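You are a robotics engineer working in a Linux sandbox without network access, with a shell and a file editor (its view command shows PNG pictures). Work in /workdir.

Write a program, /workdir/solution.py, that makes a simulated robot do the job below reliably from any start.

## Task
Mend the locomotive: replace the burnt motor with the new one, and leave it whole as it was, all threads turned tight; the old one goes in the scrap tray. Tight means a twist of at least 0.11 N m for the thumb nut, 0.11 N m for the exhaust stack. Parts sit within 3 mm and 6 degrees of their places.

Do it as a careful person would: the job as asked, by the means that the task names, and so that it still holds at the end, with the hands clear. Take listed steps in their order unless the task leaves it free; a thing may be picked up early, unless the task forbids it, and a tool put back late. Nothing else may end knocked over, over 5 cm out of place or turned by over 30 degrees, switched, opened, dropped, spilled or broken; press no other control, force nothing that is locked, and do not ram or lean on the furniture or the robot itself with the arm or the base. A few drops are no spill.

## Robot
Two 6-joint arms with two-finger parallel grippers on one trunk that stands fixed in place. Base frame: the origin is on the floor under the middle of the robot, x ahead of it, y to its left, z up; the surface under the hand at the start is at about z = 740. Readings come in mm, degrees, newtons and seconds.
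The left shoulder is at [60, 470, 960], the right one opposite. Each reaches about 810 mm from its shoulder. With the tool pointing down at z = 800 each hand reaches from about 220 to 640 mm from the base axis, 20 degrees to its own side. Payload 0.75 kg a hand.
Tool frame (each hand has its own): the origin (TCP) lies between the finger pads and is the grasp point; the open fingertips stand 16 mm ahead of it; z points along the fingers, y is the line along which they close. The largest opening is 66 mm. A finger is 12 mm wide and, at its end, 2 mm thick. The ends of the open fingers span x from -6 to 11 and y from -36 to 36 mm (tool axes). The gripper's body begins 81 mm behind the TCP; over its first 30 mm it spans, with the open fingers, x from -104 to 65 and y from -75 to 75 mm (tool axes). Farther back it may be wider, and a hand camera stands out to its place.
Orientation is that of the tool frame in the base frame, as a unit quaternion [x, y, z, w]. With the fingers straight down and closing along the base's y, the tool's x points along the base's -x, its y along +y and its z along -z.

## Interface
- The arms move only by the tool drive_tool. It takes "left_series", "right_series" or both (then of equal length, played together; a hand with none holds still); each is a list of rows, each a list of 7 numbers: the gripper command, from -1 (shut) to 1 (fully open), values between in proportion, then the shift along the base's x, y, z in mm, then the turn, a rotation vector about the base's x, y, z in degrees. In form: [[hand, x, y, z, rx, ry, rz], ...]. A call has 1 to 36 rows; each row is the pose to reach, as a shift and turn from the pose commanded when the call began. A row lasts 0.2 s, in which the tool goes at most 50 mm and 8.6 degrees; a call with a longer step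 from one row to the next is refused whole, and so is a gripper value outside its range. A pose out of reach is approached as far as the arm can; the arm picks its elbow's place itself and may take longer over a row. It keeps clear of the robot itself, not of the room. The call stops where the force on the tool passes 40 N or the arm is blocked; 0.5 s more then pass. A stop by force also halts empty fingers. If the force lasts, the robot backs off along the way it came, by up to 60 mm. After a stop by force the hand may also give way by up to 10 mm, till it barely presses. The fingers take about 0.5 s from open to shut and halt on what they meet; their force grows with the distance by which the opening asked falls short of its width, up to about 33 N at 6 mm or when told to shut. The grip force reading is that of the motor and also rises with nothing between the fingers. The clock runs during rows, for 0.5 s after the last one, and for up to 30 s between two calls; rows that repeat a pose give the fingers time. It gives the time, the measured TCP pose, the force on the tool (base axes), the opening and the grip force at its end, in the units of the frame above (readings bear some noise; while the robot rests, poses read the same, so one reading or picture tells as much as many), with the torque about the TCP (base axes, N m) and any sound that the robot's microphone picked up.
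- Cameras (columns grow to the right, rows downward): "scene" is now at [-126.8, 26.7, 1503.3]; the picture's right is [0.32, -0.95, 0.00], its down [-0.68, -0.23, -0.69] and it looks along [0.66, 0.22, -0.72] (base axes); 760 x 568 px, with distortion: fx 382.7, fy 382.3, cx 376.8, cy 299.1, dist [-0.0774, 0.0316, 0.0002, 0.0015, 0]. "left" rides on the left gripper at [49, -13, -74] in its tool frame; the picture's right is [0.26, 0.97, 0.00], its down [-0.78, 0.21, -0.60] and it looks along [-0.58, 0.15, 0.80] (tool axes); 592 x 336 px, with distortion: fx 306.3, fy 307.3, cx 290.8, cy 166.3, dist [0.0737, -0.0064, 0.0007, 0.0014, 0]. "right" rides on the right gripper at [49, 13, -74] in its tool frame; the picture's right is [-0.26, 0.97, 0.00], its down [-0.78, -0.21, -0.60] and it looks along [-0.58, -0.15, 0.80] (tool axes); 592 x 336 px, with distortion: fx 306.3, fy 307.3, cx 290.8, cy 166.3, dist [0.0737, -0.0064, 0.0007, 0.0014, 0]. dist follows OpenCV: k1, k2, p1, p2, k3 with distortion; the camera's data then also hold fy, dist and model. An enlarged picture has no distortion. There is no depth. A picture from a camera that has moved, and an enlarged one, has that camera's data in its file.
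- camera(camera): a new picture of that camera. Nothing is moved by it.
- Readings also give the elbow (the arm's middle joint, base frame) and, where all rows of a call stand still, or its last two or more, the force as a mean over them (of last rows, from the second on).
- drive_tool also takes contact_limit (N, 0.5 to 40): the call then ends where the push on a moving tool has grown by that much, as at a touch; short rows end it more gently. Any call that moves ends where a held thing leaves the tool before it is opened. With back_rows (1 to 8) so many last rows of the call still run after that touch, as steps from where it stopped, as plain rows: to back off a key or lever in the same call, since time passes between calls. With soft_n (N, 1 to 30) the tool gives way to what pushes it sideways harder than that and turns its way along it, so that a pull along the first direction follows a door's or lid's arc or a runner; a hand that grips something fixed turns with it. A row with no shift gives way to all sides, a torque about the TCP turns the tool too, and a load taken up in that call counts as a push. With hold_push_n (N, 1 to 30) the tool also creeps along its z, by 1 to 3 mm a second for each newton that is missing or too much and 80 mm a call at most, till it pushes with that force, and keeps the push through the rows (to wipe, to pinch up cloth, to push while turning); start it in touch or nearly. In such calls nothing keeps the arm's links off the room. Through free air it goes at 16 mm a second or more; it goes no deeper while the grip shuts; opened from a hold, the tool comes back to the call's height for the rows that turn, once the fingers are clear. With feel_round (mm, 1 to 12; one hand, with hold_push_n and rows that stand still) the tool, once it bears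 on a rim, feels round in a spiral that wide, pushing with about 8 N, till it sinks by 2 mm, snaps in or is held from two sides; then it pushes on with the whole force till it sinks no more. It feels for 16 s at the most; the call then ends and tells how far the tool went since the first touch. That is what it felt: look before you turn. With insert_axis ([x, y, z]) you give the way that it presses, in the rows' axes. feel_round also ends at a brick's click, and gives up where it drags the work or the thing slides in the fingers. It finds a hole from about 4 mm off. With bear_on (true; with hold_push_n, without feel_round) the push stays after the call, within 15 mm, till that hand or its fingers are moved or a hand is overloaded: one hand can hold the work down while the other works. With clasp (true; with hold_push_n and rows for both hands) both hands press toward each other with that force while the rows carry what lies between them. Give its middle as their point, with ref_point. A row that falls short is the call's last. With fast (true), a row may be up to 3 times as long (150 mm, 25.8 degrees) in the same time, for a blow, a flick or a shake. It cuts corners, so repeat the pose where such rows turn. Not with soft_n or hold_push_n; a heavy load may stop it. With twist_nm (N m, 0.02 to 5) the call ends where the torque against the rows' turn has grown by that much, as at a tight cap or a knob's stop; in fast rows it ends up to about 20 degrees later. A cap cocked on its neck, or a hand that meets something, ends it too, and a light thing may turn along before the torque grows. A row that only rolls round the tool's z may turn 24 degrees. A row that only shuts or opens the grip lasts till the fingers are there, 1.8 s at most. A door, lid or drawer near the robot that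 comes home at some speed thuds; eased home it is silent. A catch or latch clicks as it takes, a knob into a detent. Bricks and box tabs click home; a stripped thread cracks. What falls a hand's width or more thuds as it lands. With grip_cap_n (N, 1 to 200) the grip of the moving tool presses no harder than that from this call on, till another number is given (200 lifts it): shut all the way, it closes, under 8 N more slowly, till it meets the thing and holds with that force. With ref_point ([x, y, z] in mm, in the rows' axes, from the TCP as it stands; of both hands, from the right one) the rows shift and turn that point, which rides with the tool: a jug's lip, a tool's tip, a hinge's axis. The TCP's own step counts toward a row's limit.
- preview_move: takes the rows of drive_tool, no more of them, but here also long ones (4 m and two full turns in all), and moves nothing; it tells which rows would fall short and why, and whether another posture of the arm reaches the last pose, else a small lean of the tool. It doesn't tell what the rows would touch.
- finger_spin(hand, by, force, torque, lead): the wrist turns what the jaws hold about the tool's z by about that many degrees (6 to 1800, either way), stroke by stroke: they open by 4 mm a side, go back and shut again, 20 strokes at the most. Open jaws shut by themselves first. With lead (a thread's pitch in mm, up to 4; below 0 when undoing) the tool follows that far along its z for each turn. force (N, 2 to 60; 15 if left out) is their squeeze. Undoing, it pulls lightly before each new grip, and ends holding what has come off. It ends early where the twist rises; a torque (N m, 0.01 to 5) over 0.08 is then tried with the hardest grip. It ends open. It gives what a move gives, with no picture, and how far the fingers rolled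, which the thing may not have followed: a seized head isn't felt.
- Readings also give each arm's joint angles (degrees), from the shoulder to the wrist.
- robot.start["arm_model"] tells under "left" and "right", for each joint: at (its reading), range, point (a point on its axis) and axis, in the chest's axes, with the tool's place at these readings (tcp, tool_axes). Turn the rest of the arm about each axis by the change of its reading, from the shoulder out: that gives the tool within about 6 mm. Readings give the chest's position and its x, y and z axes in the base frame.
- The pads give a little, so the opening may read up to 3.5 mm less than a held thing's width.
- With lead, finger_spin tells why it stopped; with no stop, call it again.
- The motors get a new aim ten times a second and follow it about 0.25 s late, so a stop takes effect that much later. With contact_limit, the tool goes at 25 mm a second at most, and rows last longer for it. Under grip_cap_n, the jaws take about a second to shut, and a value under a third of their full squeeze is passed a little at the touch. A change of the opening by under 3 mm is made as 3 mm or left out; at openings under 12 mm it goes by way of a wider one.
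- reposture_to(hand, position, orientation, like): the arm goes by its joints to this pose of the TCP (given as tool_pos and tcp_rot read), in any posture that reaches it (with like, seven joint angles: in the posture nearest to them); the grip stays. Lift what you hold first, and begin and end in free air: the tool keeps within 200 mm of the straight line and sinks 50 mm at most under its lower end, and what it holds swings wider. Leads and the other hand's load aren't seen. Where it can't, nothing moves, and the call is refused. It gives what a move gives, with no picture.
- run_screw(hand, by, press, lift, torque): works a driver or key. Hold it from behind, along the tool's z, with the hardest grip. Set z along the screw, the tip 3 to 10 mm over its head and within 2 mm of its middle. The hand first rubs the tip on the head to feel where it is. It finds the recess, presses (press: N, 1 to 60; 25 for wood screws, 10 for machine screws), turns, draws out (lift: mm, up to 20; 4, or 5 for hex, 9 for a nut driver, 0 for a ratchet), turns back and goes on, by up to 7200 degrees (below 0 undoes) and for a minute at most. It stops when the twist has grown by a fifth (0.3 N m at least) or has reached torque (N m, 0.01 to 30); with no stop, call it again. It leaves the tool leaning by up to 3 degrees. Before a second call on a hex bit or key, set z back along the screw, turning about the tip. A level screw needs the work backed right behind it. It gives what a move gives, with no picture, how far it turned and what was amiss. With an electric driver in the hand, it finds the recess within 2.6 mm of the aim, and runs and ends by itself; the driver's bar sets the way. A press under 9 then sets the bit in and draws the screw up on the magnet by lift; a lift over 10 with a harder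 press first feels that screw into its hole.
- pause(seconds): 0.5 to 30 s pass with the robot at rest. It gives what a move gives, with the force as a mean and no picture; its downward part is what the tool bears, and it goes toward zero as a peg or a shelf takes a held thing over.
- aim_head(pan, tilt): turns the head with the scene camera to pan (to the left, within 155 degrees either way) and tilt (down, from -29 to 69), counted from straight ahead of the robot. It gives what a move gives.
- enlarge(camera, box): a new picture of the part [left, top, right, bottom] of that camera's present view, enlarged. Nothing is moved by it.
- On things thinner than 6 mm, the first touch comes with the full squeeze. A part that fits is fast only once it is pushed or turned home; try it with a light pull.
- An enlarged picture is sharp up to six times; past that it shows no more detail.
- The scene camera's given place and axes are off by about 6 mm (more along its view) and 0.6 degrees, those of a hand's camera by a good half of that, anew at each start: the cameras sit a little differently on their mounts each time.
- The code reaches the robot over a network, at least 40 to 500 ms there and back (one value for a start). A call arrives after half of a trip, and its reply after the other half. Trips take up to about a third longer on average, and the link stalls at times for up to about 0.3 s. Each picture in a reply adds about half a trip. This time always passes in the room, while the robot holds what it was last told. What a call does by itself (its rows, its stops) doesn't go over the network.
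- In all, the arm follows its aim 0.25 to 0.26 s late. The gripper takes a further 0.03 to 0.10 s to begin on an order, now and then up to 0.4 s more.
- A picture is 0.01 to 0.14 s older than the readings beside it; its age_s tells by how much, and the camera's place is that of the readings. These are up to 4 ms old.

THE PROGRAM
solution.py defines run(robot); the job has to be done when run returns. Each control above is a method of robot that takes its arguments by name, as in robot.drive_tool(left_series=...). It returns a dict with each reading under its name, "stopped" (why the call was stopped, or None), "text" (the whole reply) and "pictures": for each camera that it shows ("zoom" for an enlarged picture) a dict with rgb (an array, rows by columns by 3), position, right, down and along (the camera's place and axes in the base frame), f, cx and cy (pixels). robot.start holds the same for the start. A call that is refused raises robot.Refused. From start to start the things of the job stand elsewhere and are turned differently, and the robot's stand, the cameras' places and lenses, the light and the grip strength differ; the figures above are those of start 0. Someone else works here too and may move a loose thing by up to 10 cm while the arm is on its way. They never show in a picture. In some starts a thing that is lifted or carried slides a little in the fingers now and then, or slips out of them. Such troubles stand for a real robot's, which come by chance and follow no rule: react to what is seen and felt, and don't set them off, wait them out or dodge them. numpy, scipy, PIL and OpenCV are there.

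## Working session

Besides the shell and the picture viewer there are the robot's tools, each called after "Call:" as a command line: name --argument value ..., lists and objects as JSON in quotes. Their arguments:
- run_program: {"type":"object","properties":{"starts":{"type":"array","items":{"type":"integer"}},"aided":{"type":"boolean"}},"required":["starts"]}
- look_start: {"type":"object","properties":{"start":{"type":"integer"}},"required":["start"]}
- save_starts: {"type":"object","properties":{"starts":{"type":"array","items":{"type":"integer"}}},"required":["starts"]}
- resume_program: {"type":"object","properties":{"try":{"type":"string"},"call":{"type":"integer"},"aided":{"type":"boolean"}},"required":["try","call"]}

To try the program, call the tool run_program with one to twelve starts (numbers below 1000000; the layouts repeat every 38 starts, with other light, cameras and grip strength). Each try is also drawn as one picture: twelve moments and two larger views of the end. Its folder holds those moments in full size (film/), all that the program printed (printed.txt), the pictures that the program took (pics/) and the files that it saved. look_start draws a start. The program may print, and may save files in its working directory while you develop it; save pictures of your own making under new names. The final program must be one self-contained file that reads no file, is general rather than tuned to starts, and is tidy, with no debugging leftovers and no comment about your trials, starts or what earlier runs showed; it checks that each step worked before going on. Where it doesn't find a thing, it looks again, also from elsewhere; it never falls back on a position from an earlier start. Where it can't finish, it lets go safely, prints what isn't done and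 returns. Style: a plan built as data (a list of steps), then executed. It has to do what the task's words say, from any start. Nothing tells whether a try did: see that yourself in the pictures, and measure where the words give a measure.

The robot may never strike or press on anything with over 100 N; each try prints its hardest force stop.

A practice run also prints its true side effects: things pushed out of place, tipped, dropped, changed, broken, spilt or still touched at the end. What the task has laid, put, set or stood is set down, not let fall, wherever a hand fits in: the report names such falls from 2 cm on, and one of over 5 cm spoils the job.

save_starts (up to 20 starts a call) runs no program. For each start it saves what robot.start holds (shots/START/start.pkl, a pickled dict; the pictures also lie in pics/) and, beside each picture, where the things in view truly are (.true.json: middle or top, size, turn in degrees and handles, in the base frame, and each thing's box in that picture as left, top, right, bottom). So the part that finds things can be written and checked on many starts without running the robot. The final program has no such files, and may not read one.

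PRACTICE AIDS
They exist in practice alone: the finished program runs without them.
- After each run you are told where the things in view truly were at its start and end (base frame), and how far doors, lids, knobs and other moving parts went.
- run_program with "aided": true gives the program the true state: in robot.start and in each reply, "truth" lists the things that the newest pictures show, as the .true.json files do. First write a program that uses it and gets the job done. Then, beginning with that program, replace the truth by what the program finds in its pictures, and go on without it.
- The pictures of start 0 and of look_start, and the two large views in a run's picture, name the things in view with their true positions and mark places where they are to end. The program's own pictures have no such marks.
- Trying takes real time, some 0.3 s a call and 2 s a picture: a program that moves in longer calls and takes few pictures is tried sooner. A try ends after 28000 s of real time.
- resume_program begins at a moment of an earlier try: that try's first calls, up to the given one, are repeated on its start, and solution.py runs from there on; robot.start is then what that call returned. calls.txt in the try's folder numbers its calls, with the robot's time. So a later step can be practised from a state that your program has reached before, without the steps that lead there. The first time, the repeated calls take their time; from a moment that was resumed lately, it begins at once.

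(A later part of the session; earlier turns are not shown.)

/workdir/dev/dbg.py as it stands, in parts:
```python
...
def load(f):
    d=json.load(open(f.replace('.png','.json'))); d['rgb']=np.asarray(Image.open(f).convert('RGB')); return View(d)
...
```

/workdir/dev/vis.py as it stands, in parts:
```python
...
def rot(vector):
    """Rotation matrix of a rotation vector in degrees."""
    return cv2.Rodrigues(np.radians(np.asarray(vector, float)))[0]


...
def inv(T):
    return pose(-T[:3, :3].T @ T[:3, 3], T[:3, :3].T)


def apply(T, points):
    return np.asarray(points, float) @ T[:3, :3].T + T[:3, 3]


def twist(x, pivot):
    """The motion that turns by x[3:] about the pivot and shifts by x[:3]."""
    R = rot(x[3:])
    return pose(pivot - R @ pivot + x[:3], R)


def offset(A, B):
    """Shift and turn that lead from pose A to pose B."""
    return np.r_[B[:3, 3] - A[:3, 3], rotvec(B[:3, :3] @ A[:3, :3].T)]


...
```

```bash
cd /workdir; cut -c1-260 runs/007_start11/out.txt | head -38
```

```text
900 540 wristR 538.2 err [ -5.14   0.88 -10.3 ] [-0.46  1.49  0.  ] [17.4 37.9 65.8  0.  78.  17.4] 7.2 None every row is in reach
900 560 wristR 559.2 err [ -4.5    0.76 -10.5 ] [-0.46  1.6   0.  ] [17.4 43.  56.5  0.  82.2 17.4] 9.1 None every row is in reach
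900 570 wristR 568.6 err [ -4.56   0.61 -10.9 ] [-0.46  1.49  0.  ] [17.4 45.7 51.6  0.  84.3 17.3] 10.9 None every row is in reach
900 580 wristR 579.1 err [ -4.41   0.67 -11.6 ] [-0.46  1.6   0.  ] [17.4 49.1 45.4  0.  87.2 17.3] 12.8 None every row is in reach
900 585 wristR 583.9 err [ -4.53   0.34 -11.4 ] [-0.46  1.6   0.  ] [17.4 50.8 42.1  0.  88.9 17.3] 14.6 None every row is in reach
900 590 wristR 588.6 err [ -4.75   0.12 -11.7 ] [-0.46  1.6   0.  ] [17.4 52.6 38.7  0.  90.4 17.3] 16.5 None every row is in reach
900 595 wristR 593.2 err [ -5.27   0.1  -11.3 ] [-0.46  1.6   0.  ] [17.3 54.8 34.4  0.  92.5 17.3] 18.3 None every row is in reach
900 600 wristR 599.9 err [ -3.68   0.48 -11.2 ] [-0.46  1.6   0.  ] [17.3 58.5 27.2  0.  96.  17.3] 20.1 None every row is in reach
900 605 wristR 604.8 err [ -3.59   0.36 -11.9 ] [-0.46  1.6   0.  ] [ 17.3  63.6  17.3   0.  100.8  17.3] 22.1 None every row is in reach
900 610 wristR 605.2 err [ -8.    -1.16 -12.  ] [-0.46  1.6   0.  ] [ 17.3  64.2  16.    0.  101.5  17.3] 23.5 None right hand would fall short: row 1 (row 1: the arm is stretched; short by 4.0 mm and 0.0 degrees; no clear pos
900 620 wristR 605.3 err [-17.31  -4.09 -12.3 ] [-0.46  1.49  0.  ] [ 17.3  64.9  14.7   0.  102.   17.3] 24.9 None right hand would fall short: row 1 (row 1: the arm is stretched; short by 10.0 mm and 0.0 degrees; no clear po
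900 600 wristR 586.6 err [-17.08  -4.22 -24.1 ] [-0.8   2.52 -0.11] [17.3 53.1 40.2  0.  89.4 17.3] 26.9 None every row is in reach
900 590 wristR 576.3 err [-17.15  -4.48 -23.  ] [-0.8   2.41 -0.11] [17.3 49.3 47.2  0.  86.1 17.3] 28.7 None every row is in reach
900 580 wristR 567.1 err [-16.91  -4.33 -21.7 ] [-0.8   2.52 -0.11] [17.3 46.4 52.5  0.  83.8 17.3] 30.6 None every row is in reach
900 570 wristR 556.8 err [-16.76  -4.29 -21.  ] [-0.69  2.41 -0.11] [17.3 43.5 57.6  0.  81.4 17.3] 32.4 None every row is in reach
900 560 wristR 547.3 err [-16.3   -4.24 -20.4 ] [-0.69  2.41 -0.11] [17.3 41.  62.1  0.  79.4 17.3] 34.2 None every row is in reach
900 540 wristR 526.9 err [-16.54  -4.32 -18.9 ] [-0.69  2.29 -0.11] [17.3 36.3 70.4  0.  75.8 17.3] 36.1 None every row is in reach
820 540 wristR 524.6 err [-19.39  -5.09  -8.3 ] [-0.46  1.49 -0.11] [17.3 43.5 71.2  0.  67.  17.2] 38.4 None every row is in reach
820 560 wristR 544.7 err [-19.11  -5.24 -10.1 ] [-0.46  1.49 -0.11] [17.2 47.9 63.1  0.  70.6 17.2] 40.2 None every row is in reach
820 570 wristR 554.3 err [-19.82  -5.61  -9.8 ] [-0.46  1.6  -0.11] [17.2 50.1 58.9  0.  72.8 17.2] 42.0 None every row is in reach
820 580 wristR 564.6 err [-19.22  -5.28 -10.4 ] [-0.46  1.49 -0.11] [17.2 52.7 53.8  0.  75.2 17.2] 43.9 None every row is in reach
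820 585 wristR 569.3 err [-19.82  -5.87 -11.  ] [-0.57  1.6  -0.11] [17.2 54.1 51.2  0.  76.4 17.2] 45.8 None every row is in reach
820 590 wristR 574.5 err [-19.73  -5.55 -10.8 ] [-0.57  1.6  -0.11] [17.2 55.6 48.2  0.  77.9 17.2] 47.6 None every row is in reach
820 595 wristR 579.7 err [-19.53  -5.64 -10.5 ] [-0.57  1.6  -0.11] [17.2 57.2 45.1  0.  79.4 17.2] 49.5 None every row is in reach
820 600 wristR 585.1 err [-19.03  -5.62 -11.9 ] [-0.57  1.6  -0.11] [17.2 59.1 41.4  0.  81.1 17.2] 51.5 None every row is in reach
820 605 wristR 590.1 err [-18.93  -5.81 -11.6 ] [-0.57  1.6  -0.11] [17.2 61.  37.7  0.  83.  17.2] 53.3 None every row is in reach
820 610 wristR 594.9 err [-19.53  -5.89 -11.8 ] [-0.57  1.72 -0.11] [17.2 63.4 33.   0.  85.4 17.2] 55.1 None every row is in reach
820 620 wristR 605.4 err [-18.63  -5.76 -12.  ] [-0.57  1.6  -0.11] [17.2 71.5 16.9  0.  93.3 17.2] 56.9 None every row is in reach
820 600 wristR 586.3 err [-20.43  -6.02 -25.  ] [-0.8   2.64 -0.11] [17.2 61.  40.3  0.  81.5 17.2] 58.8 None every row is in reach
820 590 wristR 576.2 err [-20.53  -6.05 -24.3 ] [-0.8   2.64 -0.11] [17.2 57.4 47.4  0.  77.9 17.2] 60.6 None every row is in reach
820 580 wristR 566.4 err [-20.12  -5.78 -23.  ] [-0.8   2.52 -0.11] [17.2 54.5 52.9  0.  75.3 17.2] 62.3 None every row is in reach
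820 570 wristR 556.5 err [-19.92  -6.01 -21.5 ] [-0.69  2.52 -0.11] [17.2 51.7 58.   0.  72.9 17.2] 64.1 None every row is in reach
820 560 wristR 546.1 err [-19.91  -5.94 -20.9 ] [-0.69  2.41 -0.11] [17.2 49.4 62.4  0.  70.8 17.2] 65.9 None every row is in reach
820 540 wristR 525.2 err [-20.39  -6.09 -20.3 ] [-0.69  2.29 -0.11] [17.2 45.  70.9  0.  66.6 17.2] 67.9 None every row is in reach
time: 67.9
left_tool_pos: [298.6, 300.5, 1014.5]
left_tcp_rot: [0.001, 1.0, 0.006, -0.009]
left_contact_force: [1.2, -0.7, -1.2]
```

```bash
cd /workdir
cat > dev/arm.py <<'EOF'
from vis import *


# ---------------------------------------------------------------- arms

JOINTS = [0, 1, 3, 4, 5, 6]
SAG = np.array([0, -1.3, -0.45, 0, 0, 0])               # command minus reading, without friction (degrees)
PLAY = np.array([0.25, 0.55, 0.38, 0.12, 0.12, 0.33])   # how far friction holds each joint behind its command
ERROR_SPREAD = np.array([0.7, 0.7, 0.7, 2.0, 1.6, 3.5, 6.0, 6.0, 4.0])
OPEN_GAP = 66.0


class Trouble(Exception):
    """A step did not go as it should."""


def downward(yaw=0.0, lean=(0, 0, 0)):
    """The tool pointing down, turned by yaw about the vertical and then leant by a rotation vector."""
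    return rot(lean) @ rot((0, 0, yaw)) @ np.diag([-1.0, 1.0, -1.0])


def raised(T, height):
    return pose((0, 0, height)) @ T


class Chain:
    """The joints of one arm, from the robot's own model."""

    def __init__(self, start, name):
        model = start["arm_model"][name]
        chest = pose(start["chest position"], np.array(start["chest axes"]).T)
        self.zero = np.array(model["at"])[JOINTS]
        self.limits = np.array(model["range"])[JOINTS].T
        self.points = apply(chest, np.array(model["point"])[JOINTS])
        axes = np.array(model["axis"])[JOINTS] @ chest[:3, :3].T
        self.axes = axes / np.linalg.norm(axes, axis=1, keepdims=True)
        self.tool = chest @ pose(model["tcp"], Rotation.from_matrix(np.array(model["tool_axes"]).T).as_matrix())

    def forward(self, q):
        """The tool's pose, and its shift and turn for one degree of each joint."""
        T, axes, points = np.eye(4), [], []
        for axis, point, angle in zip(self.axes, self.points, q - self.zero):
            axes.append(T[:3, :3] @ axis)
            points.append(apply(T, point))
            T = T @ twist(np.r_[0, 0, 0, axis * angle], point)
        T = T @ self.tool
        axes = np.array(axes)
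        return T, np.vstack([np.radians(np.cross(axes, T[:3, 3] - points)).T, axes.T])

    def inverse(self, T, q, straightest=13.0):
        """The joint angles near q that come closest to this pose."""
        for _ in range(40):
            now, J = self.forward(q)
            step = np.linalg.solve(J.T @ J + 1e-3 * np.eye(6), J.T @ offset(now, T))
            q = q + step * min(1, 12 / (np.abs(step).max() + 1e-9))
            q[2] = max(q[2], straightest)
            if np.abs(step).max() < 2e-3:
                break
        return q


class Hand:
    """One arm. Its poses are true poses in the frame of the work; what it sees of the work keeps them true."""

    def __init__(self, robot, name, frame):
        self.robot, self.name, self.frame = robot, name, frame
        self.side = 1 if name == "left" else -1
        self.chain = Chain(robot.start, name)
        self.shoulder = apply(inv(frame), self.chain.points[1])
        self.error = np.zeros(9)            # joint offsets, then a shift
        self.doubt = np.diag(ERROR_SPREAD ** 2)
        self.slack = np.zeros(6)            # where each command lies within its joint's play
        self.play = PLAY.copy()
        self.grip = 1.0
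        self.q = np.array(robot.start[name + "_joint angles"])[JOINTS]
        self.read(robot.start)

    def read(self, reply):
        self.reply = reply
        reading = pose(reply[self.name + "_tool_pos"], Rotation.from_quat(reply[self.name + "_tcp_rot"]).as_matrix())
        q = self.chain.inverse(reading, np.array(reply[self.name + "_joint angles"])[JOINTS])
        travel = min(np.linalg.norm((q - self.q)[:5]) + 0.2 * abs(q[5] - self.q[5]), 40)
        self.doubt = self.doubt + np.diag(np.r_[[0.001] * 6, [0.03] * 3] * travel)
        self.q = q
        self.gap = reply[self.name + "_finger_gap"]
        self.force = np.array(reply[self.name + "_contact_force"])

    @property
    def pose(self):
        return inv(self.frame) @ pose(self.error[6:]) @ self.chain.forward(self.q + self.error[:6])[0]

    def joints_for(self, T, near=None):
        near = self.q if near is None else near
        return self.chain.inverse(pose(-self.error[6:]) @ self.frame @ T, near + self.error[:6]) - self.error[:6]

    def learn(self, T, info):
        """Take in that the tool is seen at T; info weighs the shift and turn about the TCP."""
        turn = np.kron(np.eye(2), self.frame[:3, :3].T)
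        noise = np.linalg.inv(info + 1e-4 * np.eye(6)) + np.diag([0.1] * 3 + [0.05] * 3) ** 2
        H = turn @ np.c_[self.chain.forward(self.q + self.error[:6])[1], np.eye(6)[:, :3]]
        gain = self.doubt @ H.T @ np.linalg.inv(H @ self.doubt @ H.T + noise)
        goal = twist(H @ gain @ offset(self.pose, T), self.pose[:3, 3]) @ self.pose
        for _ in range(2):
            self.error += gain @ offset(self.pose, goal if _ else T)
        self.doubt = self.doubt - gain @ H @ self.doubt

    def spread(self):
        """How unsure the tool's shift and turn are."""
        H = np.c_[self.chain.forward(self.q + self.error[:6])[1], np.eye(6)[:, :3]]
        return np.sqrt(np.diag(H @ self.doubt @ H.T))

    def follow(self, path, least=0.03, **options):
        """Drive along joint readings; each joint that is to move gets its play on top."""
        before, slack = self.q, self.slack.copy()
        first = before + SAG + slack
        origin = last = self.chain.forward(first)[0]
        at, run, rows = before.copy(), np.zeros(6), []
        for q in path:
            moves = np.abs(q - at) > least
            way = np.sign(q - at)
            run = np.where(moves, np.where(way * run > 0, run, 0) + q - at, run)
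            slack = np.where(moves, way * self.play, slack)
            at = np.where(moves, q, at)
            T = self.chain.forward(at + SAG + slack)[0]
            step = offset(last, T)
            parts = math.ceil(max(np.linalg.norm(step[:3]) / 48, np.linalg.norm(step[3:]) / 8.3, 1e-9))
            rows += [offset(origin, twist(step * (k + 1) / parts, last[:3, 3]) @ last) for k in range(parts)]
            last = T
        reply = self.robot.drive_tool(**{self.name + "_series": [[self.grip, *map(float, row)] for row in rows]}, **options)
        self.read(reply)
        went = self.q - before
        self.slack = np.clip(at + slack - self.q, -self.play, self.play)
        self.slack = np.where(np.abs(went) > 0.06, np.sign(went) * self.play, self.slack)
        self.slack = np.where(np.abs(run) > 1.0, slack, self.slack)
        return reply

    def line(self, T, step, turn=6.5):
        """Joint readings along the straight way to T."""
        start = self.pose
        way = offset(start, T)
        count = math.ceil(max(np.linalg.norm(way[:3]) / step, np.linalg.norm(way[3:]) / turn, 1e-9))
        path = [self.q]
        for k in range(count):
            path.append(self.joints_for(twist(way * (k + 1) / count, start[:3, 3]) @ start, path[-1]))
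        return path[1:]

    def move(self, T, step=35.0, **options):
        """Go straight to T."""
        while True:
            path = self.line(T, step)
            reply = self.follow(path[:26], **options)
            if reply["stopped"] or len(path) <= 26:
                return reply

    def settle(self, T, within=0.4, turn=0.5, point=(0, 0, 0), tries=6):
        """Go to T and make good what friction leaves, till a point of the tool is that near its place."""
        for _ in range(tries):
            miss = np.linalg.norm(apply(T, point) - apply(self.pose, point))
            if miss < within and np.linalg.norm(offset(self.pose, T)[3:]) < turn:
                break
            self.move(T)

    def set_gap(self, gap, **options):
        self.grip = float(np.clip(2 * gap / OPEN_GAP - 1, -1, 1))
        return self.follow([self.q], **options)
EOF
cat > solution.py <<'EOF'
import sys,os; sys.path.insert(0,'/workdir/dev')
from arm import *
np.set_printoptions(precision=2,suppress=True,linewidth=200)
def run(robot):
    f=open('out.txt','w'); rng=np.random.default_rng(0)
    H={n:Hand(robot,n,np.eye(4)) for n in ('left','right')}
    for n,h in H.items(): h.move(pose((300,300*h.side,1020),downward()))
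    for n,h in H.items():
        for P in ([400,40*h.side,930],[280,150*h.side,850]):
            h.move(pose((*P[:2],940),downward()))
            T=pose(P,downward())
            for k in range(5):
                T=twist(np.r_[rng.normal(size=3)*[3,3,3],rng.normal(size=3)*.5],T[:3,3])@T
                for i in range(5):
                    want=h.joints_for(T)-h.q; q0=h.q; s0=h.slack/h.play
                    r=h.move(T); print(n[0],k,i,'err',offset(T,h.pose),'want',want,'got',h.q-q0,'s',s0.round(1),file=f)
                    if np.linalg.norm(offset(T,h.pose)[:3])<.25: break
            h.read(robot.pause(seconds=3)); print('pause',offset(T,h.pose),file=f)
        h.move(pose((300,300*h.side,1020),downward()))
EOF
```

```text
(no output)
```

Call:
run_program --starts '[11]' --aided true

```text
start 11: the program ran to its end; ended at 145 s after 112 calls; force stops 0; side effects: none; picture: runs/008_start11/film.png
truly, at the start (base frame, mm): new motor middle [407.0, 303.0, 774.0], turned -78.0 degrees; engine bonnet middle [385.0, 27.0, 825.0], turned -90.0 degrees; locomotive cab middle [385.0, 123.0, 846.0], turned -90.0 degrees; exhaust stack middle [385.0, -31.0, 872.0], turned -90.0 degrees; scrap tray top [435.0, -235.0, 756.0], turned 90.0 degrees; locomotive chassis middle [385.0, 55.0, 814.0], turned -90.0 degrees; locomotive project board middle [350.0, 55.0, 760.0], turned -90.0 degrees; scrap tray middle [435.0, -235.0, 763.0], turned -90.0 degrees; locomotive leaflet middle [644.0, 68.0, 873.0], turned -96.0 degrees
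truly, at the end (base frame, mm): new motor middle [407.0, 303.0, 774.0], turned -78.0 degrees; engine bonnet middle [385.0, 27.0, 825.0], turned -90.0 degrees; locomotive cab middle [385.0, 123.0, 846.0], turned -90.0 degrees; exhaust stack middle [385.0, -31.0, 872.0], turned -90.0 degrees; scrap tray top [435.0, -235.0, 756.0], turned 90.0 degrees; scrap tray middle [435.0, -235.0, 763.0], turned -90.0 degrees; locomotive chassis middle [385.0, 55.0, 814.0], turned -90.0 degrees; locomotive project board middle [350.0, 55.0, 760.0], turned -90.0 degrees; green t-shirt middle [551.0, -547.0, 776.0], its own corners (two of the hem, then the upper outer ends) [[631.0, -550.0, 743.0], [556.0, -569.0, 741.0], [533.0, -447.0, 741.0], [611.0, -618.0, 743.0]], the middle of its top edge [458.0, -493.0, 742.0], 17% lying open; duster middle [480.0, 613.0, 757.0], its own corners [[500.0, 625.0, 741.0], [548.0, 683.0, 741.0], [475.0, 665.0, 743.0], [454.0, 510.0, 742.0]], 33% lying open
```

```bash
cd /workdir; cut -c1-260 runs/008_start11/out.txt | head -52
```

```text
l 0 0 err [ 0.62 -1.1  -0.22 -0.17  0.15 -0.07] want [ 0.05  0.06  0.44 -0.55 -1.16  0.46] got [-0.02  0.41 -0.17 -0.33 -0.94  0.33] s [ 1.  1. -1.  1.  1.  1.]
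l 0 1 err [-1.18  1.8  -6.62  0.75  0.61  0.28] want [ 0.06 -0.35  0.61 -0.22 -0.21  0.13] got [ 0.03  0.09  1.06 -0.2  -0.15  0.38] s [ 1.  1. -1. -1. -1.  1.]
l 0 2 err [ 0.82 -0.1   9.08 -0.62 -0.54 -0.18] want [ 0.03 -0.45 -0.45 -0.02 -0.07 -0.25] got [-0.02 -1.19 -0.82 -0.05  0.22 -0.48] s [ 1.  1.  1. -1. -1.  1.]
l 0 3 err [ 0.82 -0.9   6.08 -0.97 -0.65  0.27] want [ 0.05  0.75  0.36  0.03 -0.29  0.23] got [ 0.01 -0.16  0.88  0.12 -1.05  0.47] s [ 1.  -1.  -1.  -0.6  1.  -1. ]
l 0 4 err [ -0.18   1.3  -11.52   1.21   0.73  -0.18] want [ 0.04  0.91 -0.51 -0.09  0.76 -0.24] got [ 0.04  2.2  -0.66 -0.26  1.02 -0.41] s [ 1. -1.  1.  1. -1.  1.]
l 1 0 err [-0.09 -0.54 -4.51  0.12  0.58 -0.21] want [-0.56 -1.93  1.74  0.33 -1.89 -0.36] got [-0.65 -1.28  1.41  0.71 -1.76 -0.68] s [ 1.  1. -1. -1.  1. -1.]
l 1 1 err [ 1.61  1.06 -0.81  0.35 -0.34  0.37] want [ 0.09 -0.65  0.32 -0.38 -0.13  0.31] got [ 0.07 -0.51  0.24 -0.86 -0.12  0.68] s [-1. -1.  1.  1. -1. -1.]
l 1 2 err [-0.79  0.36  0.79 -0.11  0.12  0.02] want [ 0.02 -0.13  0.09  0.49 -0.02 -0.37] got [ 0.01 -0.38  0.39  0.65 -0.08 -0.37] s [ 1. -1.  1. -1. -1.  1.]
l 1 3 err [-0.69  0.46  1.89  0.01  0.01 -0.09] want [ 0.02  0.25 -0.3  -0.16  0.06 -0.  ] got [ 0.04  0.   -0.21 -0.16  0.23 -0.06] s [ 1. -1.  1.  1. -1. -1.]
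l 1 4 err [ 1.01 -1.74  1.99 -0.56 -0.57 -0.09] want [-0.03  0.25 -0.09  0.   -0.17  0.06] got [ 0.04 -0.01  0.01 -0.09 -0.8   0.04] s [ 0.8  1.  -1.  -1.   1.  -1. ]
l 2 0 err [-1.71 -0.39 -3.57  0.37  0.39  0.07] want [ 0.55 -1.25  3.35  0.1  -1.76  0.48] got [ 0.69 -0.86  3.33  0.17 -1.59  0.68] s [ 0.6  1.  -1.  -1.  -1.   1. ]
l 2 1 err [-0.81  0.11 -1.27  0.26  0.04 -0.5 ] want [-0.14 -0.39  0.02 -0.07 -0.17 -0.2 ] got [-0.04 -0.3   0.1  -0.2  -0.11 -0.59] s [ 1. -1.  1.  1. -1.  1.]
l 2 2 err [ 0.49  0.11  0.03 -0.2   0.28  0.29] want [-0.1  -0.09 -0.08  0.12 -0.06  0.39] got [-0.28 -0.01 -0.22  0.46  0.02  0.49] s [-1. -1.  1. -1. -1. -1.]
l 2 3 err [ 1.49  0.31  1.33 -0.2  -0.07 -0.05] want [ 0.17 -0.07  0.14 -0.34 -0.08 -0.1 ] got [ 0.   -0.1  -0.06 -0.27 -0.05 -0.32] s [-1. -1. -1.  1. -1.  1.]
l 2 4 err [-0.01  0.01  0.13 -0.08 -0.07 -0.05] want [ 0.17  0.03  0.2  -0.07 -0.03  0.22] got [ 0.17 -0.08  0.38 -0.08 -0.2   0.18] s [ 1. -1.  1. -1. -1. -1.]
l 3 0 err [-0.75  0.78  0.51  0.37  0.15  0.36] want [-0.05 -0.03  0.15 -0.69  0.32  0.22] got [-0.    0.04 -0.08 -0.8   0.87  0.63] s [ 1. -1.  1. -1. -1.  1.]
l 3 1 err [-1.05  1.18 -3.89  0.49  0.04  0.14] want [-0.05 -0.07  0.23  0.12 -0.55 -0.42] got [ 0.06 -0.02  0.88 -0.16 -0.84 -0.14] s [-1. -1. -1. -1.  1.  1.]
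l 3 2 err [-2.95  0.18  0.41  0.04  0.72 -0.44] want [-0.11 -0.05 -0.65  0.28  0.29 -0.27] got [-0.08 -0.15 -0.56  0.83  0.77 -0.73] s [-1. -1.  1. -1. -1. -1.]
l 3 3 err [ 1.85 -1.12  1.61 -0.31 -0.65  0.01] want [-0.03  0.1  -0.09 -0.55 -0.48  0.46] got [ 0.01  0.   -0.22 -0.88 -0.9   0.54] s [-1. -1. -1.  1.  1. -1.]
l 3 4 err [-1.65  0.98 -3.29  0.03  0.5  -0.1 ] want [-0.04  0.09  0.13  0.32  0.42 -0.08] got [-0.1  -0.01  0.93  0.69  0.05 -0.27] s [-1.  1. -1. -1. -1.  1.]
l 4 0 err [-0.16  0.    2.04  0.04  0.04  0.02] want [-0.22  0.07 -0.32 -0.26 -0.59  0.02] got [-0.21  0.05 -0.67 -0.26 -0.17  0.04] s [-1.  1.  1.  1.  1. -1.]
l 4 1 err [ 1.84 -0.4   1.14 -0.19 -0.54 -0.1 ] want [-0.01  0.02  0.35 -0.01 -0.42 -0.02] got [-0.03 -0.06  0.3  -0.31 -0.77 -0.11] s [-1.  1. -1. -1. -1. -1.]
l 4 2 err [-2.06  1.3  -8.46  0.95  0.96  0.37] want [0.02 0.09 0.05 0.3  0.35 0.08] got [0.04 0.95 0.09 0.46 0.78 0.46] s [-0.9 -1.   1.  -1.  -1.  -1. ]
l 4 3 err [ 0.24  0.3  -5.46  0.38  0.27 -0.1 ] want [-0.03 -0.86 -0.05 -0.16 -0.43 -0.37] got [-0.06 -0.31 -0.   -0.18 -0.56 -0.5 ] s [-1.  1.  1.  1.  1.  1.]
l 4 4 err [-0.06  0.4  -0.86  0.27  0.15 -0.1 ] want [ 0.03 -0.55 -0.04  0.03  0.13  0.12] got [ 0.03 -0.34 -0.26 -0.02  0.44  0.02] s [-0.8 -1.  -1.  -1.  -1.  -1. ]
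pause [0.54 0.3  1.14 0.04 0.15 0.02]
l 0 0 err [ 0.43  0.63  2.28  0.3  -0.11  0.05] want [  0.5    8.73   7.97  -0.16 -15.09   0.86] got [  0.53   8.54   7.75  -0.48 -14.48   1.13] s [ 1. -1.  1.  1. -1.  1.]
l 0 1 err [-0.17  0.13 -0.82  0.3  -0.11  0.17] want [-0.03  0.2   0.22  0.32 -0.61 -0.27] got [ 0.11  0.36  0.16 -0.   -0.52  0.23] s [ 1.  1.  1. -1. -1.  1.]
l 0 2 err [-1.57 -0.07 -1.92 -0.27  0.35 -0.98] want [-0.14 -0.16  0.07  0.32 -0.1  -0.5 ] got [-0.17 -0.08  0.4   0.87 -0.53 -1.83] s [ 1.  1.  1.  1. -1.  1.]
l 0 3 err [ 0.23  1.53 -0.22  0.19 -0.11  0.17] want [ 0.03 -0.08 -0.33 -0.55  0.43  1.34] got [-0.03 -0.18 -0.12 -0.79  0.42  1.59] s [-1. -1.  1.  1. -1. -1.]
l 0 4 err [ 0.03  0.83  0.38  0.07 -0.11  0.17] want [ 0.05  0.1  -0.21  0.24  0.02 -0.25] got [ 0.05 -0.05 -0.07  0.08  0.02  0.  ] s [-0.9 -1.  -1.  -1.   1.   1. ]
l 1 0 err [ 0.29 -1.08  0.93  0.02  0.06 -0.13] want [ 0.76 -0.08 -0.33 -0.98  0.7   1.92] got [ 0.79  0.   -0.68 -0.92  1.02  1.78] s [ 1.   1.  -1.   1.   0.8 -1. ]
l 1 1 err [ 0.39 -1.38  0.43 -0.56 -0.29  0.09] want [-0.03 -0.08  0.35 -0.06 -0.32  0.14] got [ 0.   -0.25  0.52  0.01 -0.93  0.23] s [ 1. -1. -1. -1.  1.  1.]
l 1 2 err [-1.21  0.32 -0.37  0.01  0.18 -0.13] want [-0.03  0.17 -0.17 -0.07  0.62 -0.09] got [ 0.02  0.13 -0.01  0.1   0.61 -0.27] s [ 1. -1.  1. -1. -1.  1.]
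l 1 3 err [ 0.09  1.02 -0.67  0.59  0.18 -0.25] want [-0.05  0.04 -0.16 -0.17  0.01  0.18] got [-0.06  0.31 -0.42 -0.37  0.59  0.04] s [ 0.9  1.  -1.   1.   1.  -1. ]
l 1 4 err [ 1.89 -0.98 -0.07 -0.1  -0.29  0.55] want [ 0.   -0.27  0.27  0.2  -0.59  0.14] got [-0.06 -0.1   0.01 -0.02 -0.73  0.77] s [-1.  1. -1. -1.  1.  1.]
l 2 0 err [ 0.65 -0.43  0.63 -0.29 -0.33 -0.42] want [-0.99 -0.06 -0.11  1.08  0.67 -1.2 ] got [-0.97 -0.25  0.05  0.93  0.28 -1.52] s [-0.8 -1.   1.   1.  -1.   1. ]
l 2 1 err [-0.85  0.67  0.43  0.16  0.24 -0.08] want [-0.02  0.19 -0.15  0.14  0.39  0.32] got [-0.03  0.13 -0.15  0.28  0.72  0.15] s [-1. -1. -1.  1.  1. -1.]
l 2 2 err [ 0.65 -0.43 -0.87 -0.18  0.12  0.04] want [ 0.01  0.06 -0.   -0.14 -0.33  0.17] got [-0.14  0.22 -0.06  0.11 -0.52 -0.09] s [-0.9  1.  -1.   1.   1.   1. ]
l 2 3 err [ 1.25  0.77 -0.17  0.28 -0.33  0.72] want [ 0.15 -0.16  0.06 -0.25  0.19  0.26] got [ 0.15 -0.1   0.01 -0.77  0.24  1.28] s [-1.   1.  -0.8  1.  -1.  -1. ]
l 2 4 err [-0.55  0.57  0.53  0.04  0.24  0.27] want [-0.   -0.06  0.05  0.52 -0.05 -1.02] got [-0.07 -0.14  0.07  0.73  0.2  -0.96] s [ 1. -1.  1. -1.  1.  1.]
l 3 0 err [-3.45 -4.67 -0.04 -0.26 -0.35 -0.98] want [-1.09 -0.32  0.38  0.19 -0.73 -1.14] got [-0.21 -0.26  0.28  0.03 -1.11 -1.14] s [-1. -1.  1.  1.  1. -1.]
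l 3 1 err [ 0.15  1.63 -0.44 -0.04  0.11  0.17] want [-0.88 -0.07  0.1   0.16  0.38 -0.  ] got [-1.1  -0.19  0.39  0.31  0.24 -0.14] s [-1. -1.  1.  1. -1. -1.]
l 3 2 err [-0.15  1.23  0.36  0.2  -0.11  0.17] want [ 0.22  0.12 -0.3  -0.14  0.14  0.13] got [ 0.24 -0.03 -0.13 -0.39  0.23  0.46] s [-1. -1.  1.  1.  1. -1.]
l 3 3 err [-0.45 -1.27 -0.04 -0.27  0.23  0.05] want [-0.02  0.15 -0.16  0.25 -0.09 -0.33] got [-0.03  0.23 -0.27  0.67 -0.14 -0.53] s [ 1.  1. -1. -1.  1.  1.]
l 3 4 err [ 0.95 -0.67  0.16  0.08 -0.23 -0.18] want [ 0.01 -0.08  0.11 -0.42  0.05  0.2 ] got [ 0.08  0.04 -0.11 -0.7   0.1   0.26] s [ 1.  1. -1.  1. -1. -1.]
l 4 0 err [-2.89  4.14 -3.43  0.65  0.27  0.16] want [ 0.66 -0.78  0.97 -0.55 -0.19  0.83] got [ 0.74 -0.79  1.82 -0.74 -0.32  1.18] s [ 1. -1. -1. -1.  1.  1.]
l 4 1 err [-2.39  1.24 -0.63  0.31  0.49 -0.53] want [-0.08  0.01 -0.84  0.19  0.14 -0.35] got [-0.01  0.   -0.67  0.47  0.51 -0.98] s [ 1. -1.  1. -1. -1.  1.]
l 4 2 err [ 1.41 -0.86  0.27 -0.37 -0.21 -0.08] want [-0.07  0.01 -0.17 -0.28 -0.37  0.63] got [-0.19 -0.01 -0.19 -0.23 -0.74  0.41] s [-1. -1. -1.  1.  1. -1.]
l 4 3 err [ 1.21  0.84  0.37  0.09 -0.2   0.61] want [ 0.12  0.02  0.03 -0.05  0.37  0.22] got [ 0.01 -0.04  0.04 -0.31  0.39  0.88] s [-1. -1. -1. -1. -1.  1.]
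l 4 4 err [-0.89 -0.06  0.37  0.08  0.26 -0.07] want [ 0.11  0.06 -0.01  0.26 -0.02 -0.66] got [ 0.14  0.06 -0.1   0.47  0.29 -0.83] s [ 1.  -0.9 -1.  -1.   1.   1. ]
pause [-0.79 -0.86  0.57  0.08  0.26 -0.19]
```

```bash
cd /workdir; cat > solution.py <<'EOF'
import sys,os,pickle; sys.path.insert(0,'/workdir/dev')
from arm import *
np.set_printoptions(precision=2,suppress=True,linewidth=200)
def run(robot):
    H={n:Hand(robot,n,np.eye(4)) for n in ('left','right')}
    for n,h in H.items(): h.move(pose((300,300*h.side,1020),downward()))
    h=H['left']; T=pose((400,60,940),downward())
    h.read(robot.reposture_to(hand='left',position=[400,60,940],orientation=[0,1,0,0]))
    c=h.chain.inverse(T,h.q); log=[]
    def go(c1,n=1):
        nonlocal c
        A=h.chain.forward(c)[0]
        rows=[[1,*map(float,offset(A,h.chain.forward(c+(c1-c)*(k+1)/n)[0]))] for k in range(n)]
        r=robot.drive_tool(left_series=rows); h.read(r); c=c1; log.append((c.copy(),h.q.copy(),r['time'],np.array(r['left_joint angles'])[JOINTS],h.force))
    for j,st in zip(range(6),(.08,.15,.15,.1,.1,.12)):
        e=np.eye(6)[j]
        for s,n in ((1,14),(-1,28),(1,22)):
            for _ in range(n): go(c+e*s*st)
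    pickle.dump(log,open('hy.pkl','wb'))
EOF
cat > /tmp/plot.py <<'EOF'
import pickle,sys,numpy as np,cv2
log=pickle.load(open(sys.argv[1],'rb')); C=np.array([l[0] for l in log]); Q=np.array([l[1] for l in log])
W=np.full((900,1500,3),255,np.uint8)
for j in range(6):
    s=slice(64*j,64*j+64); x=C[s,j]-C[s,j].mean(); y=Q[s,j]-C[s,j].mean(); k=200/np.abs(x).max(); ox,oy=250+500*(j%3),225+450*(j//3); ym=y.mean()
    for g in np.arange(-3,3.1,.5):
        if abs(g*k)<220: cv2.line(W,(ox-220,int(oy-g*k)),(ox+220,int(oy-g*k)),(220,220,220)); cv2.line(W,(int(ox+g*k),oy-220),(int(ox+g*k),oy+220),(220,220,220))
    P=np.c_[ox+x*k,oy-(y-ym)*k].astype(int)
    for i,(a,b) in enumerate(zip(P,P[1:])): cv2.line(W,tuple(a),tuple(b),(255,0,0) if i<14 else (0,0,255) if i<42 else (0,150,0),1,cv2.LINE_AA); cv2.circle(W,tuple(b),2,(0,0,0),-1)
    cv2.putText(W,f'J{j+1} bias {-ym:.2f}',(ox-220,oy-200),0,.6,(0,0,0),1)
    print(j,'others range',(Q[s].max(0)-Q[s].min(0)).round(2))
cv2.imwrite('/tmp/m.png',W)
EOF
```

```text
(no output)
```

Call:
run_program --starts '[11]' --aided true

```text
start 11: the program ran to its end; ended at 427 s after 387 calls; force stops 0; side effects: none; picture: runs/009_start11/film.png
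truly, at the start (base frame, mm): new motor middle [407.0, 303.0, 774.0], turned -78.0 degrees; engine bonnet middle [385.0, 27.0, 825.0], turned -90.0 degrees; locomotive cab middle [385.0, 123.0, 846.0], turned -90.0 degrees; exhaust stack middle [385.0, -31.0, 872.0], turned -90.0 degrees; scrap tray top [435.0, -235.0, 756.0], turned 90.0 degrees; locomotive chassis middle [385.0, 55.0, 814.0], turned -90.0 degrees; locomotive project board middle [350.0, 55.0, 760.0], turned -90.0 degrees; scrap tray middle [435.0, -235.0, 763.0], turned -90.0 degrees; locomotive leaflet middle [644.0, 68.0, 873.0], turned -96.0 degrees
truly, at the end (base frame, mm): new motor middle [407.0, 303.0, 774.0], turned -78.0 degrees; engine bonnet middle [385.0, 27.0, 825.0], turned -90.0 degrees; locomotive cab middle [385.0, 123.0, 846.0], turned -90.0 degrees; exhaust stack middle [385.0, -31.0, 872.0], turned -90.0 degrees; scrap tray top [435.0, -235.0, 756.0], turned 90.0 degrees; locomotive chassis middle [385.0, 55.0, 814.0], turned -90.0 degrees; locomotive project board middle [350.0, 55.0, 760.0], turned -90.0 degrees; locomotive leaflet middle [644.0, 68.0, 873.0], turned -96.0 degrees; scrap tray middle [435.0, -235.0, 763.0], turned -90.0 degrees; green t-shirt middle [551.0, -547.0, 776.0], its own corners (two of the hem, then the upper outer ends) [[631.0, -550.0, 743.0], [556.0, -569.0, 741.0], [533.0, -447.0, 741.0], [611.0, -618.0, 743.0]], the middle of its top edge [458.0, -493.0, 742.0], 17% lying open
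```

```bash
cd /workdir; python3 /tmp/plot.py runs/009_start11/hy.pkl
```

```text
0 others range [1.82 0.5  0.78 0.41 0.89 0.4 ]
1 others range [0.25 2.97 0.85 0.39 1.06 0.29]
2 others range [0.09 0.49 3.91 0.25 1.29 0.2 ]
3 others range [0.12 0.22 0.62 2.22 0.84 0.14]
4 others range [0.11 0.23 0.67 0.33 2.86 0.18]
5 others range [0.11 0.25 0.51 0.47 0.93 2.81]
```

View /tmp/m.png

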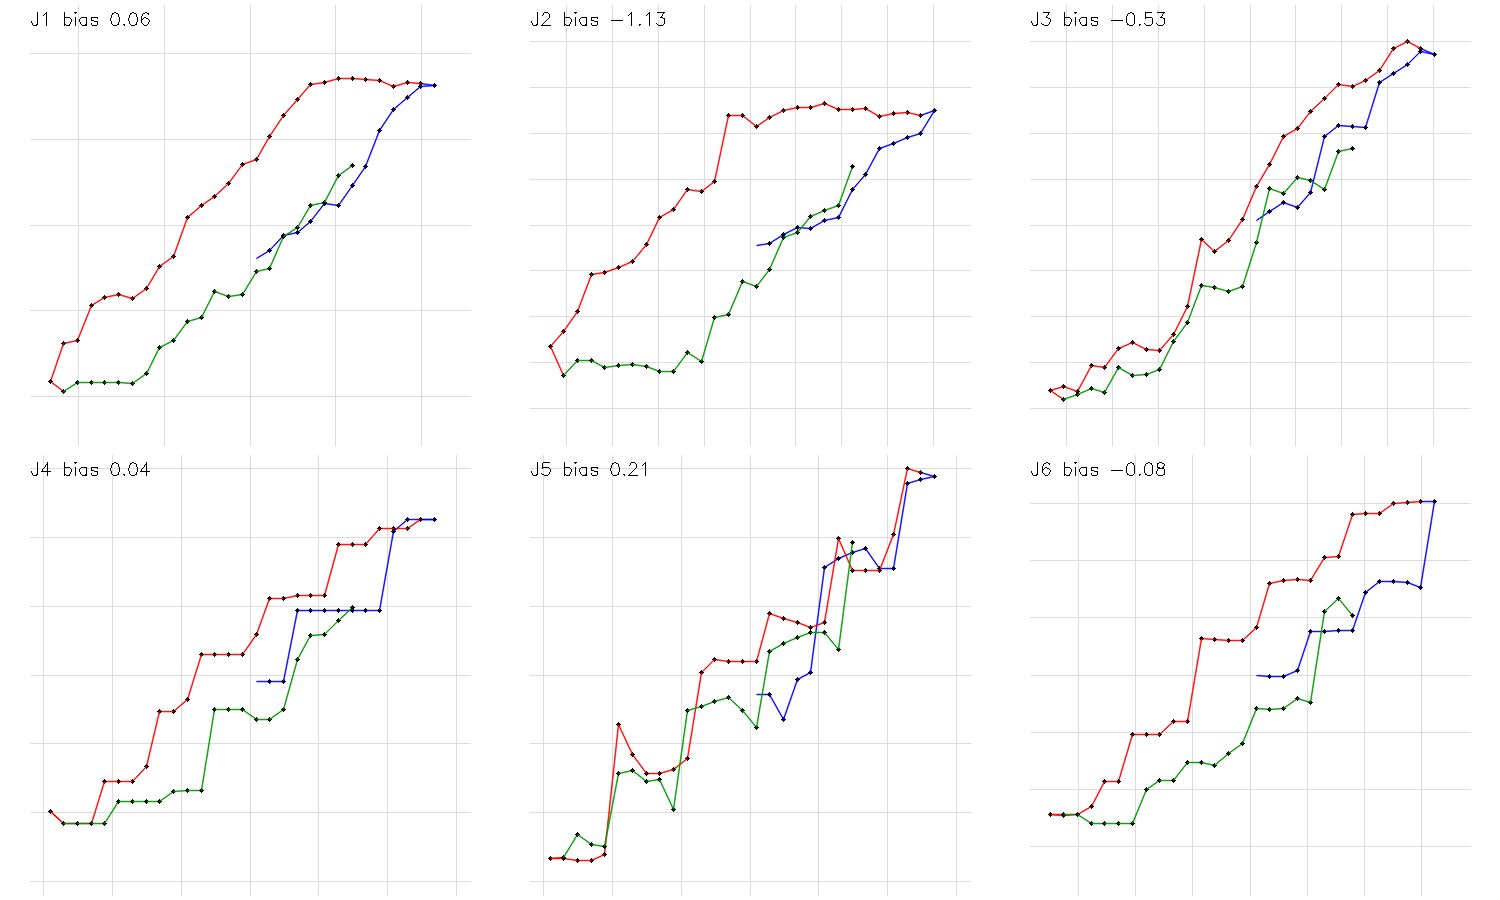

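```bash
cd /workdir; python3 - <<'EOF'
import pickle,numpy as np
np.set_printoptions(precision=2,suppress=True,linewidth=200)
log=pickle.load(open('runs/009_start11/hy.pkl','rb'))
for l in log[:22]+log[256:280]: print(round(l[2],1),l[0]-log[0][0],l[1]-l[0],l[3],l[4])
EOF
cat > solution.py <<'EOF'
import sys,os,pickle; sys.path.insert(0,'/workdir/dev')
from arm import *
np.set_printoptions(precision=2,suppress=True,linewidth=200)
def run(robot):
    f=open('out.txt','w')
    H={n:Hand(robot,n,np.eye(4)) for n in ('left','right')}
    for n,h in H.items(): h.move(pose((300,300*h.side,1020),downward()))
    h=H['left']; T=pose((400,60,940),downward())
    h.read(robot.reposture_to(hand='left',position=[400,60,940],orientation=[0,1,0,0]))
    c=h.chain.inverse(T,h.q)
    def show(t,r): h.read(r); print(t,r['time'],offset(T,h.pose),h.q-c,h.force,file=f)
    for i in range(10): show('pause',robot.pause(seconds=.5))
    for i in range(10): show('zero',robot.drive_tool(left_series=[[1,0,0,0,0,0,0]]))
    for i in range(5): show('zero5',robot.drive_tool(left_series=[[1,0,0,0,0,0,0]]*5))
    for i in range(5): show('other',robot.drive_tool(right_series=[[1,0,0,0,0,0,0]]))
    for i in range(4):
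        show('back',robot.drive_tool(left_series=[[1,0,0,z,0,0,0] for z in (10,20,15,10,5,0)]))
        for i in range(3): show('  pause',robot.pause(seconds=.5))
EOF
```

```text
7.1 [0. 0. 0. 0. 0. 0.] [-0.29  0.66  0.89  0.06 -0.01 -0.22] [50.1 39.  56.1  0.  86.4 50.1] [-7.3  9.8 -2.3]
8.1 [0.08 0.   0.   0.   0.   0.  ] [-0.33  0.63  0.92 -0.03 -0.08 -0.05] [50.1 39.  56.   0.1 86.4 50.2] [-4.8  7.4 -0.9]
9.2 [0.16 0.   0.   0.   0.   0.  ] [-0.32  0.65  0.87 -0.02 -0.05  0.15] [50.2 39.  56.   0.1 86.4 50.3] [-1.7  3.6  0.2]
10.3 [0.24 0.   0.   0.   0.   0.  ] [-0.38  0.69  0.81  0.12 -0.21  0.16] [50.2 39.  56.   0.2 86.3 50.3] [-0.3  1.8  1.9]
11.5 [0.32 0.   0.   0.   0.   0.  ] [-0.4   0.59  0.97  0.12 -0.27  0.11] [50.3 39.1 56.   0.2 86.2 50.3] [-4.6  6.4 -0.9]
12.5 [0.4 0.  0.  0.  0.  0. ] [-0.37  0.62  0.97  0.12 -0.3   0.1 ] [50.4 39.1 56.   0.2 86.2 50.3] [-5.5  4.9 -0.8]
13.6 [0.48 0.   0.   0.   0.   0.  ] [-0.47  0.58  1.04  0.2  -0.42  0.08] [50.4 39.1 56.   0.2 86.2 50.3] [-4.   5.9 -1.5]
14.7 [0.56 0.   0.   0.   0.   0.  ] [-0.43  0.7   0.94  0.16 -0.02  0.09] [50.5 39.2 55.8  0.2 86.6 50.3] [-6.7 10.1 -2.2]
15.8 [0.64 0.   0.   0.   0.   0.  ] [-0.4   0.77  0.73  0.16  0.11  0.08] [50.6 39.2 55.8  0.2 86.6 50.3] [-4.5  4.3 -1. ]
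16.9 [0.72 0.   0.   0.   0.   0.  ] [-0.27  0.73  0.84  0.04 -0.36 -0.04] [50.9 39.2 55.8  0.1 86.3 50.3] [ 1.5 -2.4  1.4]
17.9 [0.8 0.  0.  0.  0.  0. ] [-0.23  0.77  0.82  0.04 -0.37  0.08] [51.  39.2 55.8  0.1 86.2 50.3] [-0.9  0.6  0.8]
19.0 [0.88 0.   0.   0.   0.   0.  ] [-0.24  0.77  0.82  0.04 -0.37  0.14] [51.  39.2 55.8  0.1 86.2 50.3] [-0.9  0.  -0.3]
20.1 [0.96 0.   0.   0.   0.   0.  ] [-0.26  0.74  0.81  0.    0.08  0.1 ] [51.1 39.3 55.7  0.1 86.7 50.3] [-9.  11.1 -3.1]
21.2 [1.04 0.   0.   0.   0.   0.  ] [-0.33  0.76  0.75  0.    0.12  0.1 ] [51.1 39.3 55.7  0.1 86.7 50.3] [-7.3  9.3 -2.3]
22.3 [0.96 0.   0.   0.   0.   0.  ] [-0.24  0.8   0.66  0.    0.17  0.12] [51.1 39.3 55.6  0.1 86.7 50.3] [-6.6  8.9 -0.4]
23.3 [0.88 0.   0.   0.   0.   0.  ] [-0.15  0.82  0.63  0.    0.18  0.12] [51.1 39.3 55.6  0.1 86.7 50.3] [-5.7  8.6 -1.4]
24.5 [0.8 0.  0.  0.  0.  0. ] [-0.09  0.87  0.52  0.09  0.31 -0.02] [51.1 39.3 55.6  0.1 86.8 50.3] [-7.5  7.7 -3. ]
25.6 [0.72 0.   0.   0.   0.   0.  ] [ 0.02  0.89  0.45 -0.1   0.05  0.03] [51.1 39.3 55.5  0.  86.5 50.3] [-0.2 -0.2  1.5]
26.6 [0.64 0.   0.   0.   0.   0.  ] [ 0.11  0.91  0.43 -0.1   0.05  0.03] [51.1 39.3 55.5 -0.1 86.5 50.3] [ 0.8 -1.2  0.3]
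27.7 [0.56 0.   0.   0.   0.   0.  ] [ 0.19  0.8   0.64 -0.12 -0.21  0.04] [51.1 39.3 55.5 -0.1 86.4 50.3] [ 1.4 -1.   0.6]
28.9 [0.48 0.   0.   0.   0.   0.  ] [ 0.27  0.84  0.59 -0.12 -0.2   0.04] [51.1 39.3 55.5 -0.1 86.4 50.3] [ 2.7 -2.5  1.8]
30.0 [0.4 0.  0.  0.  0.  0. ] [ 0.33  0.86  0.59 -0.09  0.11  0.01] [51.1 39.3 55.6 -0.1 86.7 50.3] [-3.7  4.8 -0.2]
288.0 [0.56 1.2  1.2  0.8  0.1  0.  ] [ 0.06  1.08  0.92 -0.3  -0.39  0.19] [51.  40.7 57.1  0.6 86.3 50.5] [ 1.5 -1.1 -0.3]
289.1 [0.56 1.2  1.2  0.8  0.2  0.  ] [ 0.06  1.08  0.92 -0.3  -0.49  0.19] [51.  40.7 57.1  0.6 86.3 50.5] [ 0.9 -2.1  0.1]
290.1 [0.56 1.2  1.2  0.8  0.3  0.  ] [ 0.01  0.99  1.17 -0.14 -0.77  0.13] [51.  40.7 57.2  0.6 86.3 50.5] [ 7.3 -7.4  1.4]
291.2 [0.56 1.2  1.2  0.8  0.4  0.  ] [ 0.04  1.14  0.89 -0.12 -0.58  0.15] [51.  40.7 57.2  0.7 86.3 50.5] [ 4.1 -5.1  0.3]
292.3 [0.56 1.2  1.2  0.8  0.5  0.  ] [ 0.02  1.1   0.95 -0.03 -0.63  0.24] [51.  40.7 57.3  0.8 86.4 50.5] [ 2.8 -4.3 -0.3]
293.4 [0.56 1.2  1.2  0.8  0.6  0.  ] [ 0.06  0.99  1.12 -0.11  0.03  0.18] [51.  40.7 57.2  0.8 87.3 50.5] [-6.1  7.6 -3.2]
294.4 [0.56 1.2  1.2  0.8  0.7  0.  ] [ 0.06  1.02  1.03 -0.11 -0.    0.18] [51.  40.7 57.2  0.8 87.3 50.5] [-5.5  7.4 -1.8]
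295.5 [0.56 1.2  1.2  0.8  0.8  0.  ] [ 0.06  1.05  0.95 -0.11 -0.06  0.17] [51.  40.7 57.1  0.8 87.3 50.5] [-0.6  0.3 -0.2]
296.6 [0.56 1.2  1.2  0.8  0.9  0.  ] [ 0.05  1.06  0.91 -0.11 -0.13  0.17] [51.  40.7 57.1  0.8 87.3 50.5] [-1.   0.9 -0.6]
297.7 [0.56 1.2  1.2  0.8  1.   0.  ] [ 0.06  1.04  0.92 -0.13 -0.38  0.18] [51.  40.7 57.1  0.8 87.2 50.5] [ 2.6 -4.8  0.2]
298.9 [0.56 1.2  1.2  0.8  1.1  0.  ] [ 0.06  1.04  0.92 -0.13 -0.48  0.18] [51.  40.7 57.1  0.8 87.1 50.5] [ 2.8 -4.6  0. ]
299.9 [0.56 1.2  1.2  0.8  1.2  0.  ] [ 0.03  0.99  0.99 -0.07  0.04  0.15] [51.  40.7 57.1  0.8 87.9 50.5] [-5.3  6.5 -2.8]
301.0 [0.56 1.2  1.2  0.8  1.3  0.  ] [ 0.04  1.01  0.95 -0.07 -0.02  0.15] [51.  40.7 57.1  0.8 87.9 50.5] [-1.7  1.9 -0.7]
302.0 [0.56 1.2  1.2  0.8  1.4  0.  ] [ 0.04  1.    0.93 -0.07 -0.11  0.15] [51.  40.7 57.1  0.8 87.9 50.5] [-1.6  1.9 -0.4]
303.2 [0.56 1.2  1.2  0.8  1.3  0.  ] [ 0.03  1.04  0.87 -0.07  0.02  0.15] [51.  40.7 57.1  0.8 87.9 50.5] [-1.5  1.9 -0.1]
304.3 [0.56 1.2  1.2  0.8  1.2  0.  ] [ 0.04  1.06  0.82 -0.07  0.15  0.16] [51.  40.7 57.1  0.8 87.9 50.5] [-1.4  1.6 -0.5]
305.5 [0.56 1.2  1.2  0.8  1.1  0.  ] [ 0.06  1.09  0.79 -0.11 -0.23  0.18] [51.  40.7 57.1  0.8 87.3 50.5] [ 3.5 -4.   0.6]
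306.6 [0.56 1.2  1.2  0.8  1.   0.  ] [ 0.07  0.98  0.99 -0.13 -0.39  0.19] [51.  40.7 57.1  0.8 87.3 50.5] [ 3.1 -3.6  0.6]
307.7 [0.56 1.2  1.2  0.8  0.9  0.  ] [ 0.07  0.98  0.99 -0.13 -0.29  0.19] [51.  40.7 57.1  0.8 87.3 50.5] [-0.4  1.2  0. ]
308.9 [0.56 1.2  1.2  0.8  0.8  0.  ] [ 0.07  0.98  0.99 -0.13 -0.19  0.19] [51.  40.7 57.1  0.8 87.3 50.5] [-0.6  0.6 -0.6]
309.9 [0.56 1.2  1.2  0.8  0.7  0.  ] [ 0.06  1.03  0.88 -0.11  0.14  0.18] [51.  40.7 57.1  0.8 87.4 50.5] [-5.5  7.2 -0.8]
311.0 [0.56 1.2  1.2  0.8  0.6  0.  ] [-0.    1.07  0.79 -0.02 -0.37  0.22] [51.  40.7 57.1  0.8 86.8 50.5] [ 5.  -6.2  1.3]
312.1 [0.56 1.2  1.2  0.8  0.5  0.  ] [-0.01  1.05  0.83 -0.02 -0.3   0.21] [51.  40.7 57.1  0.8 86.7 50.5] [ 0.5 -0.7  0.1]
313.2 [0.56 1.2  1.2  0.8  0.4  0.  ] [-0.    1.07  0.79 -0.02 -0.17  0.22] [51.  40.7 57.1  0.8 86.7 50.5] [ 0.4 -0.2 -0.3]
```

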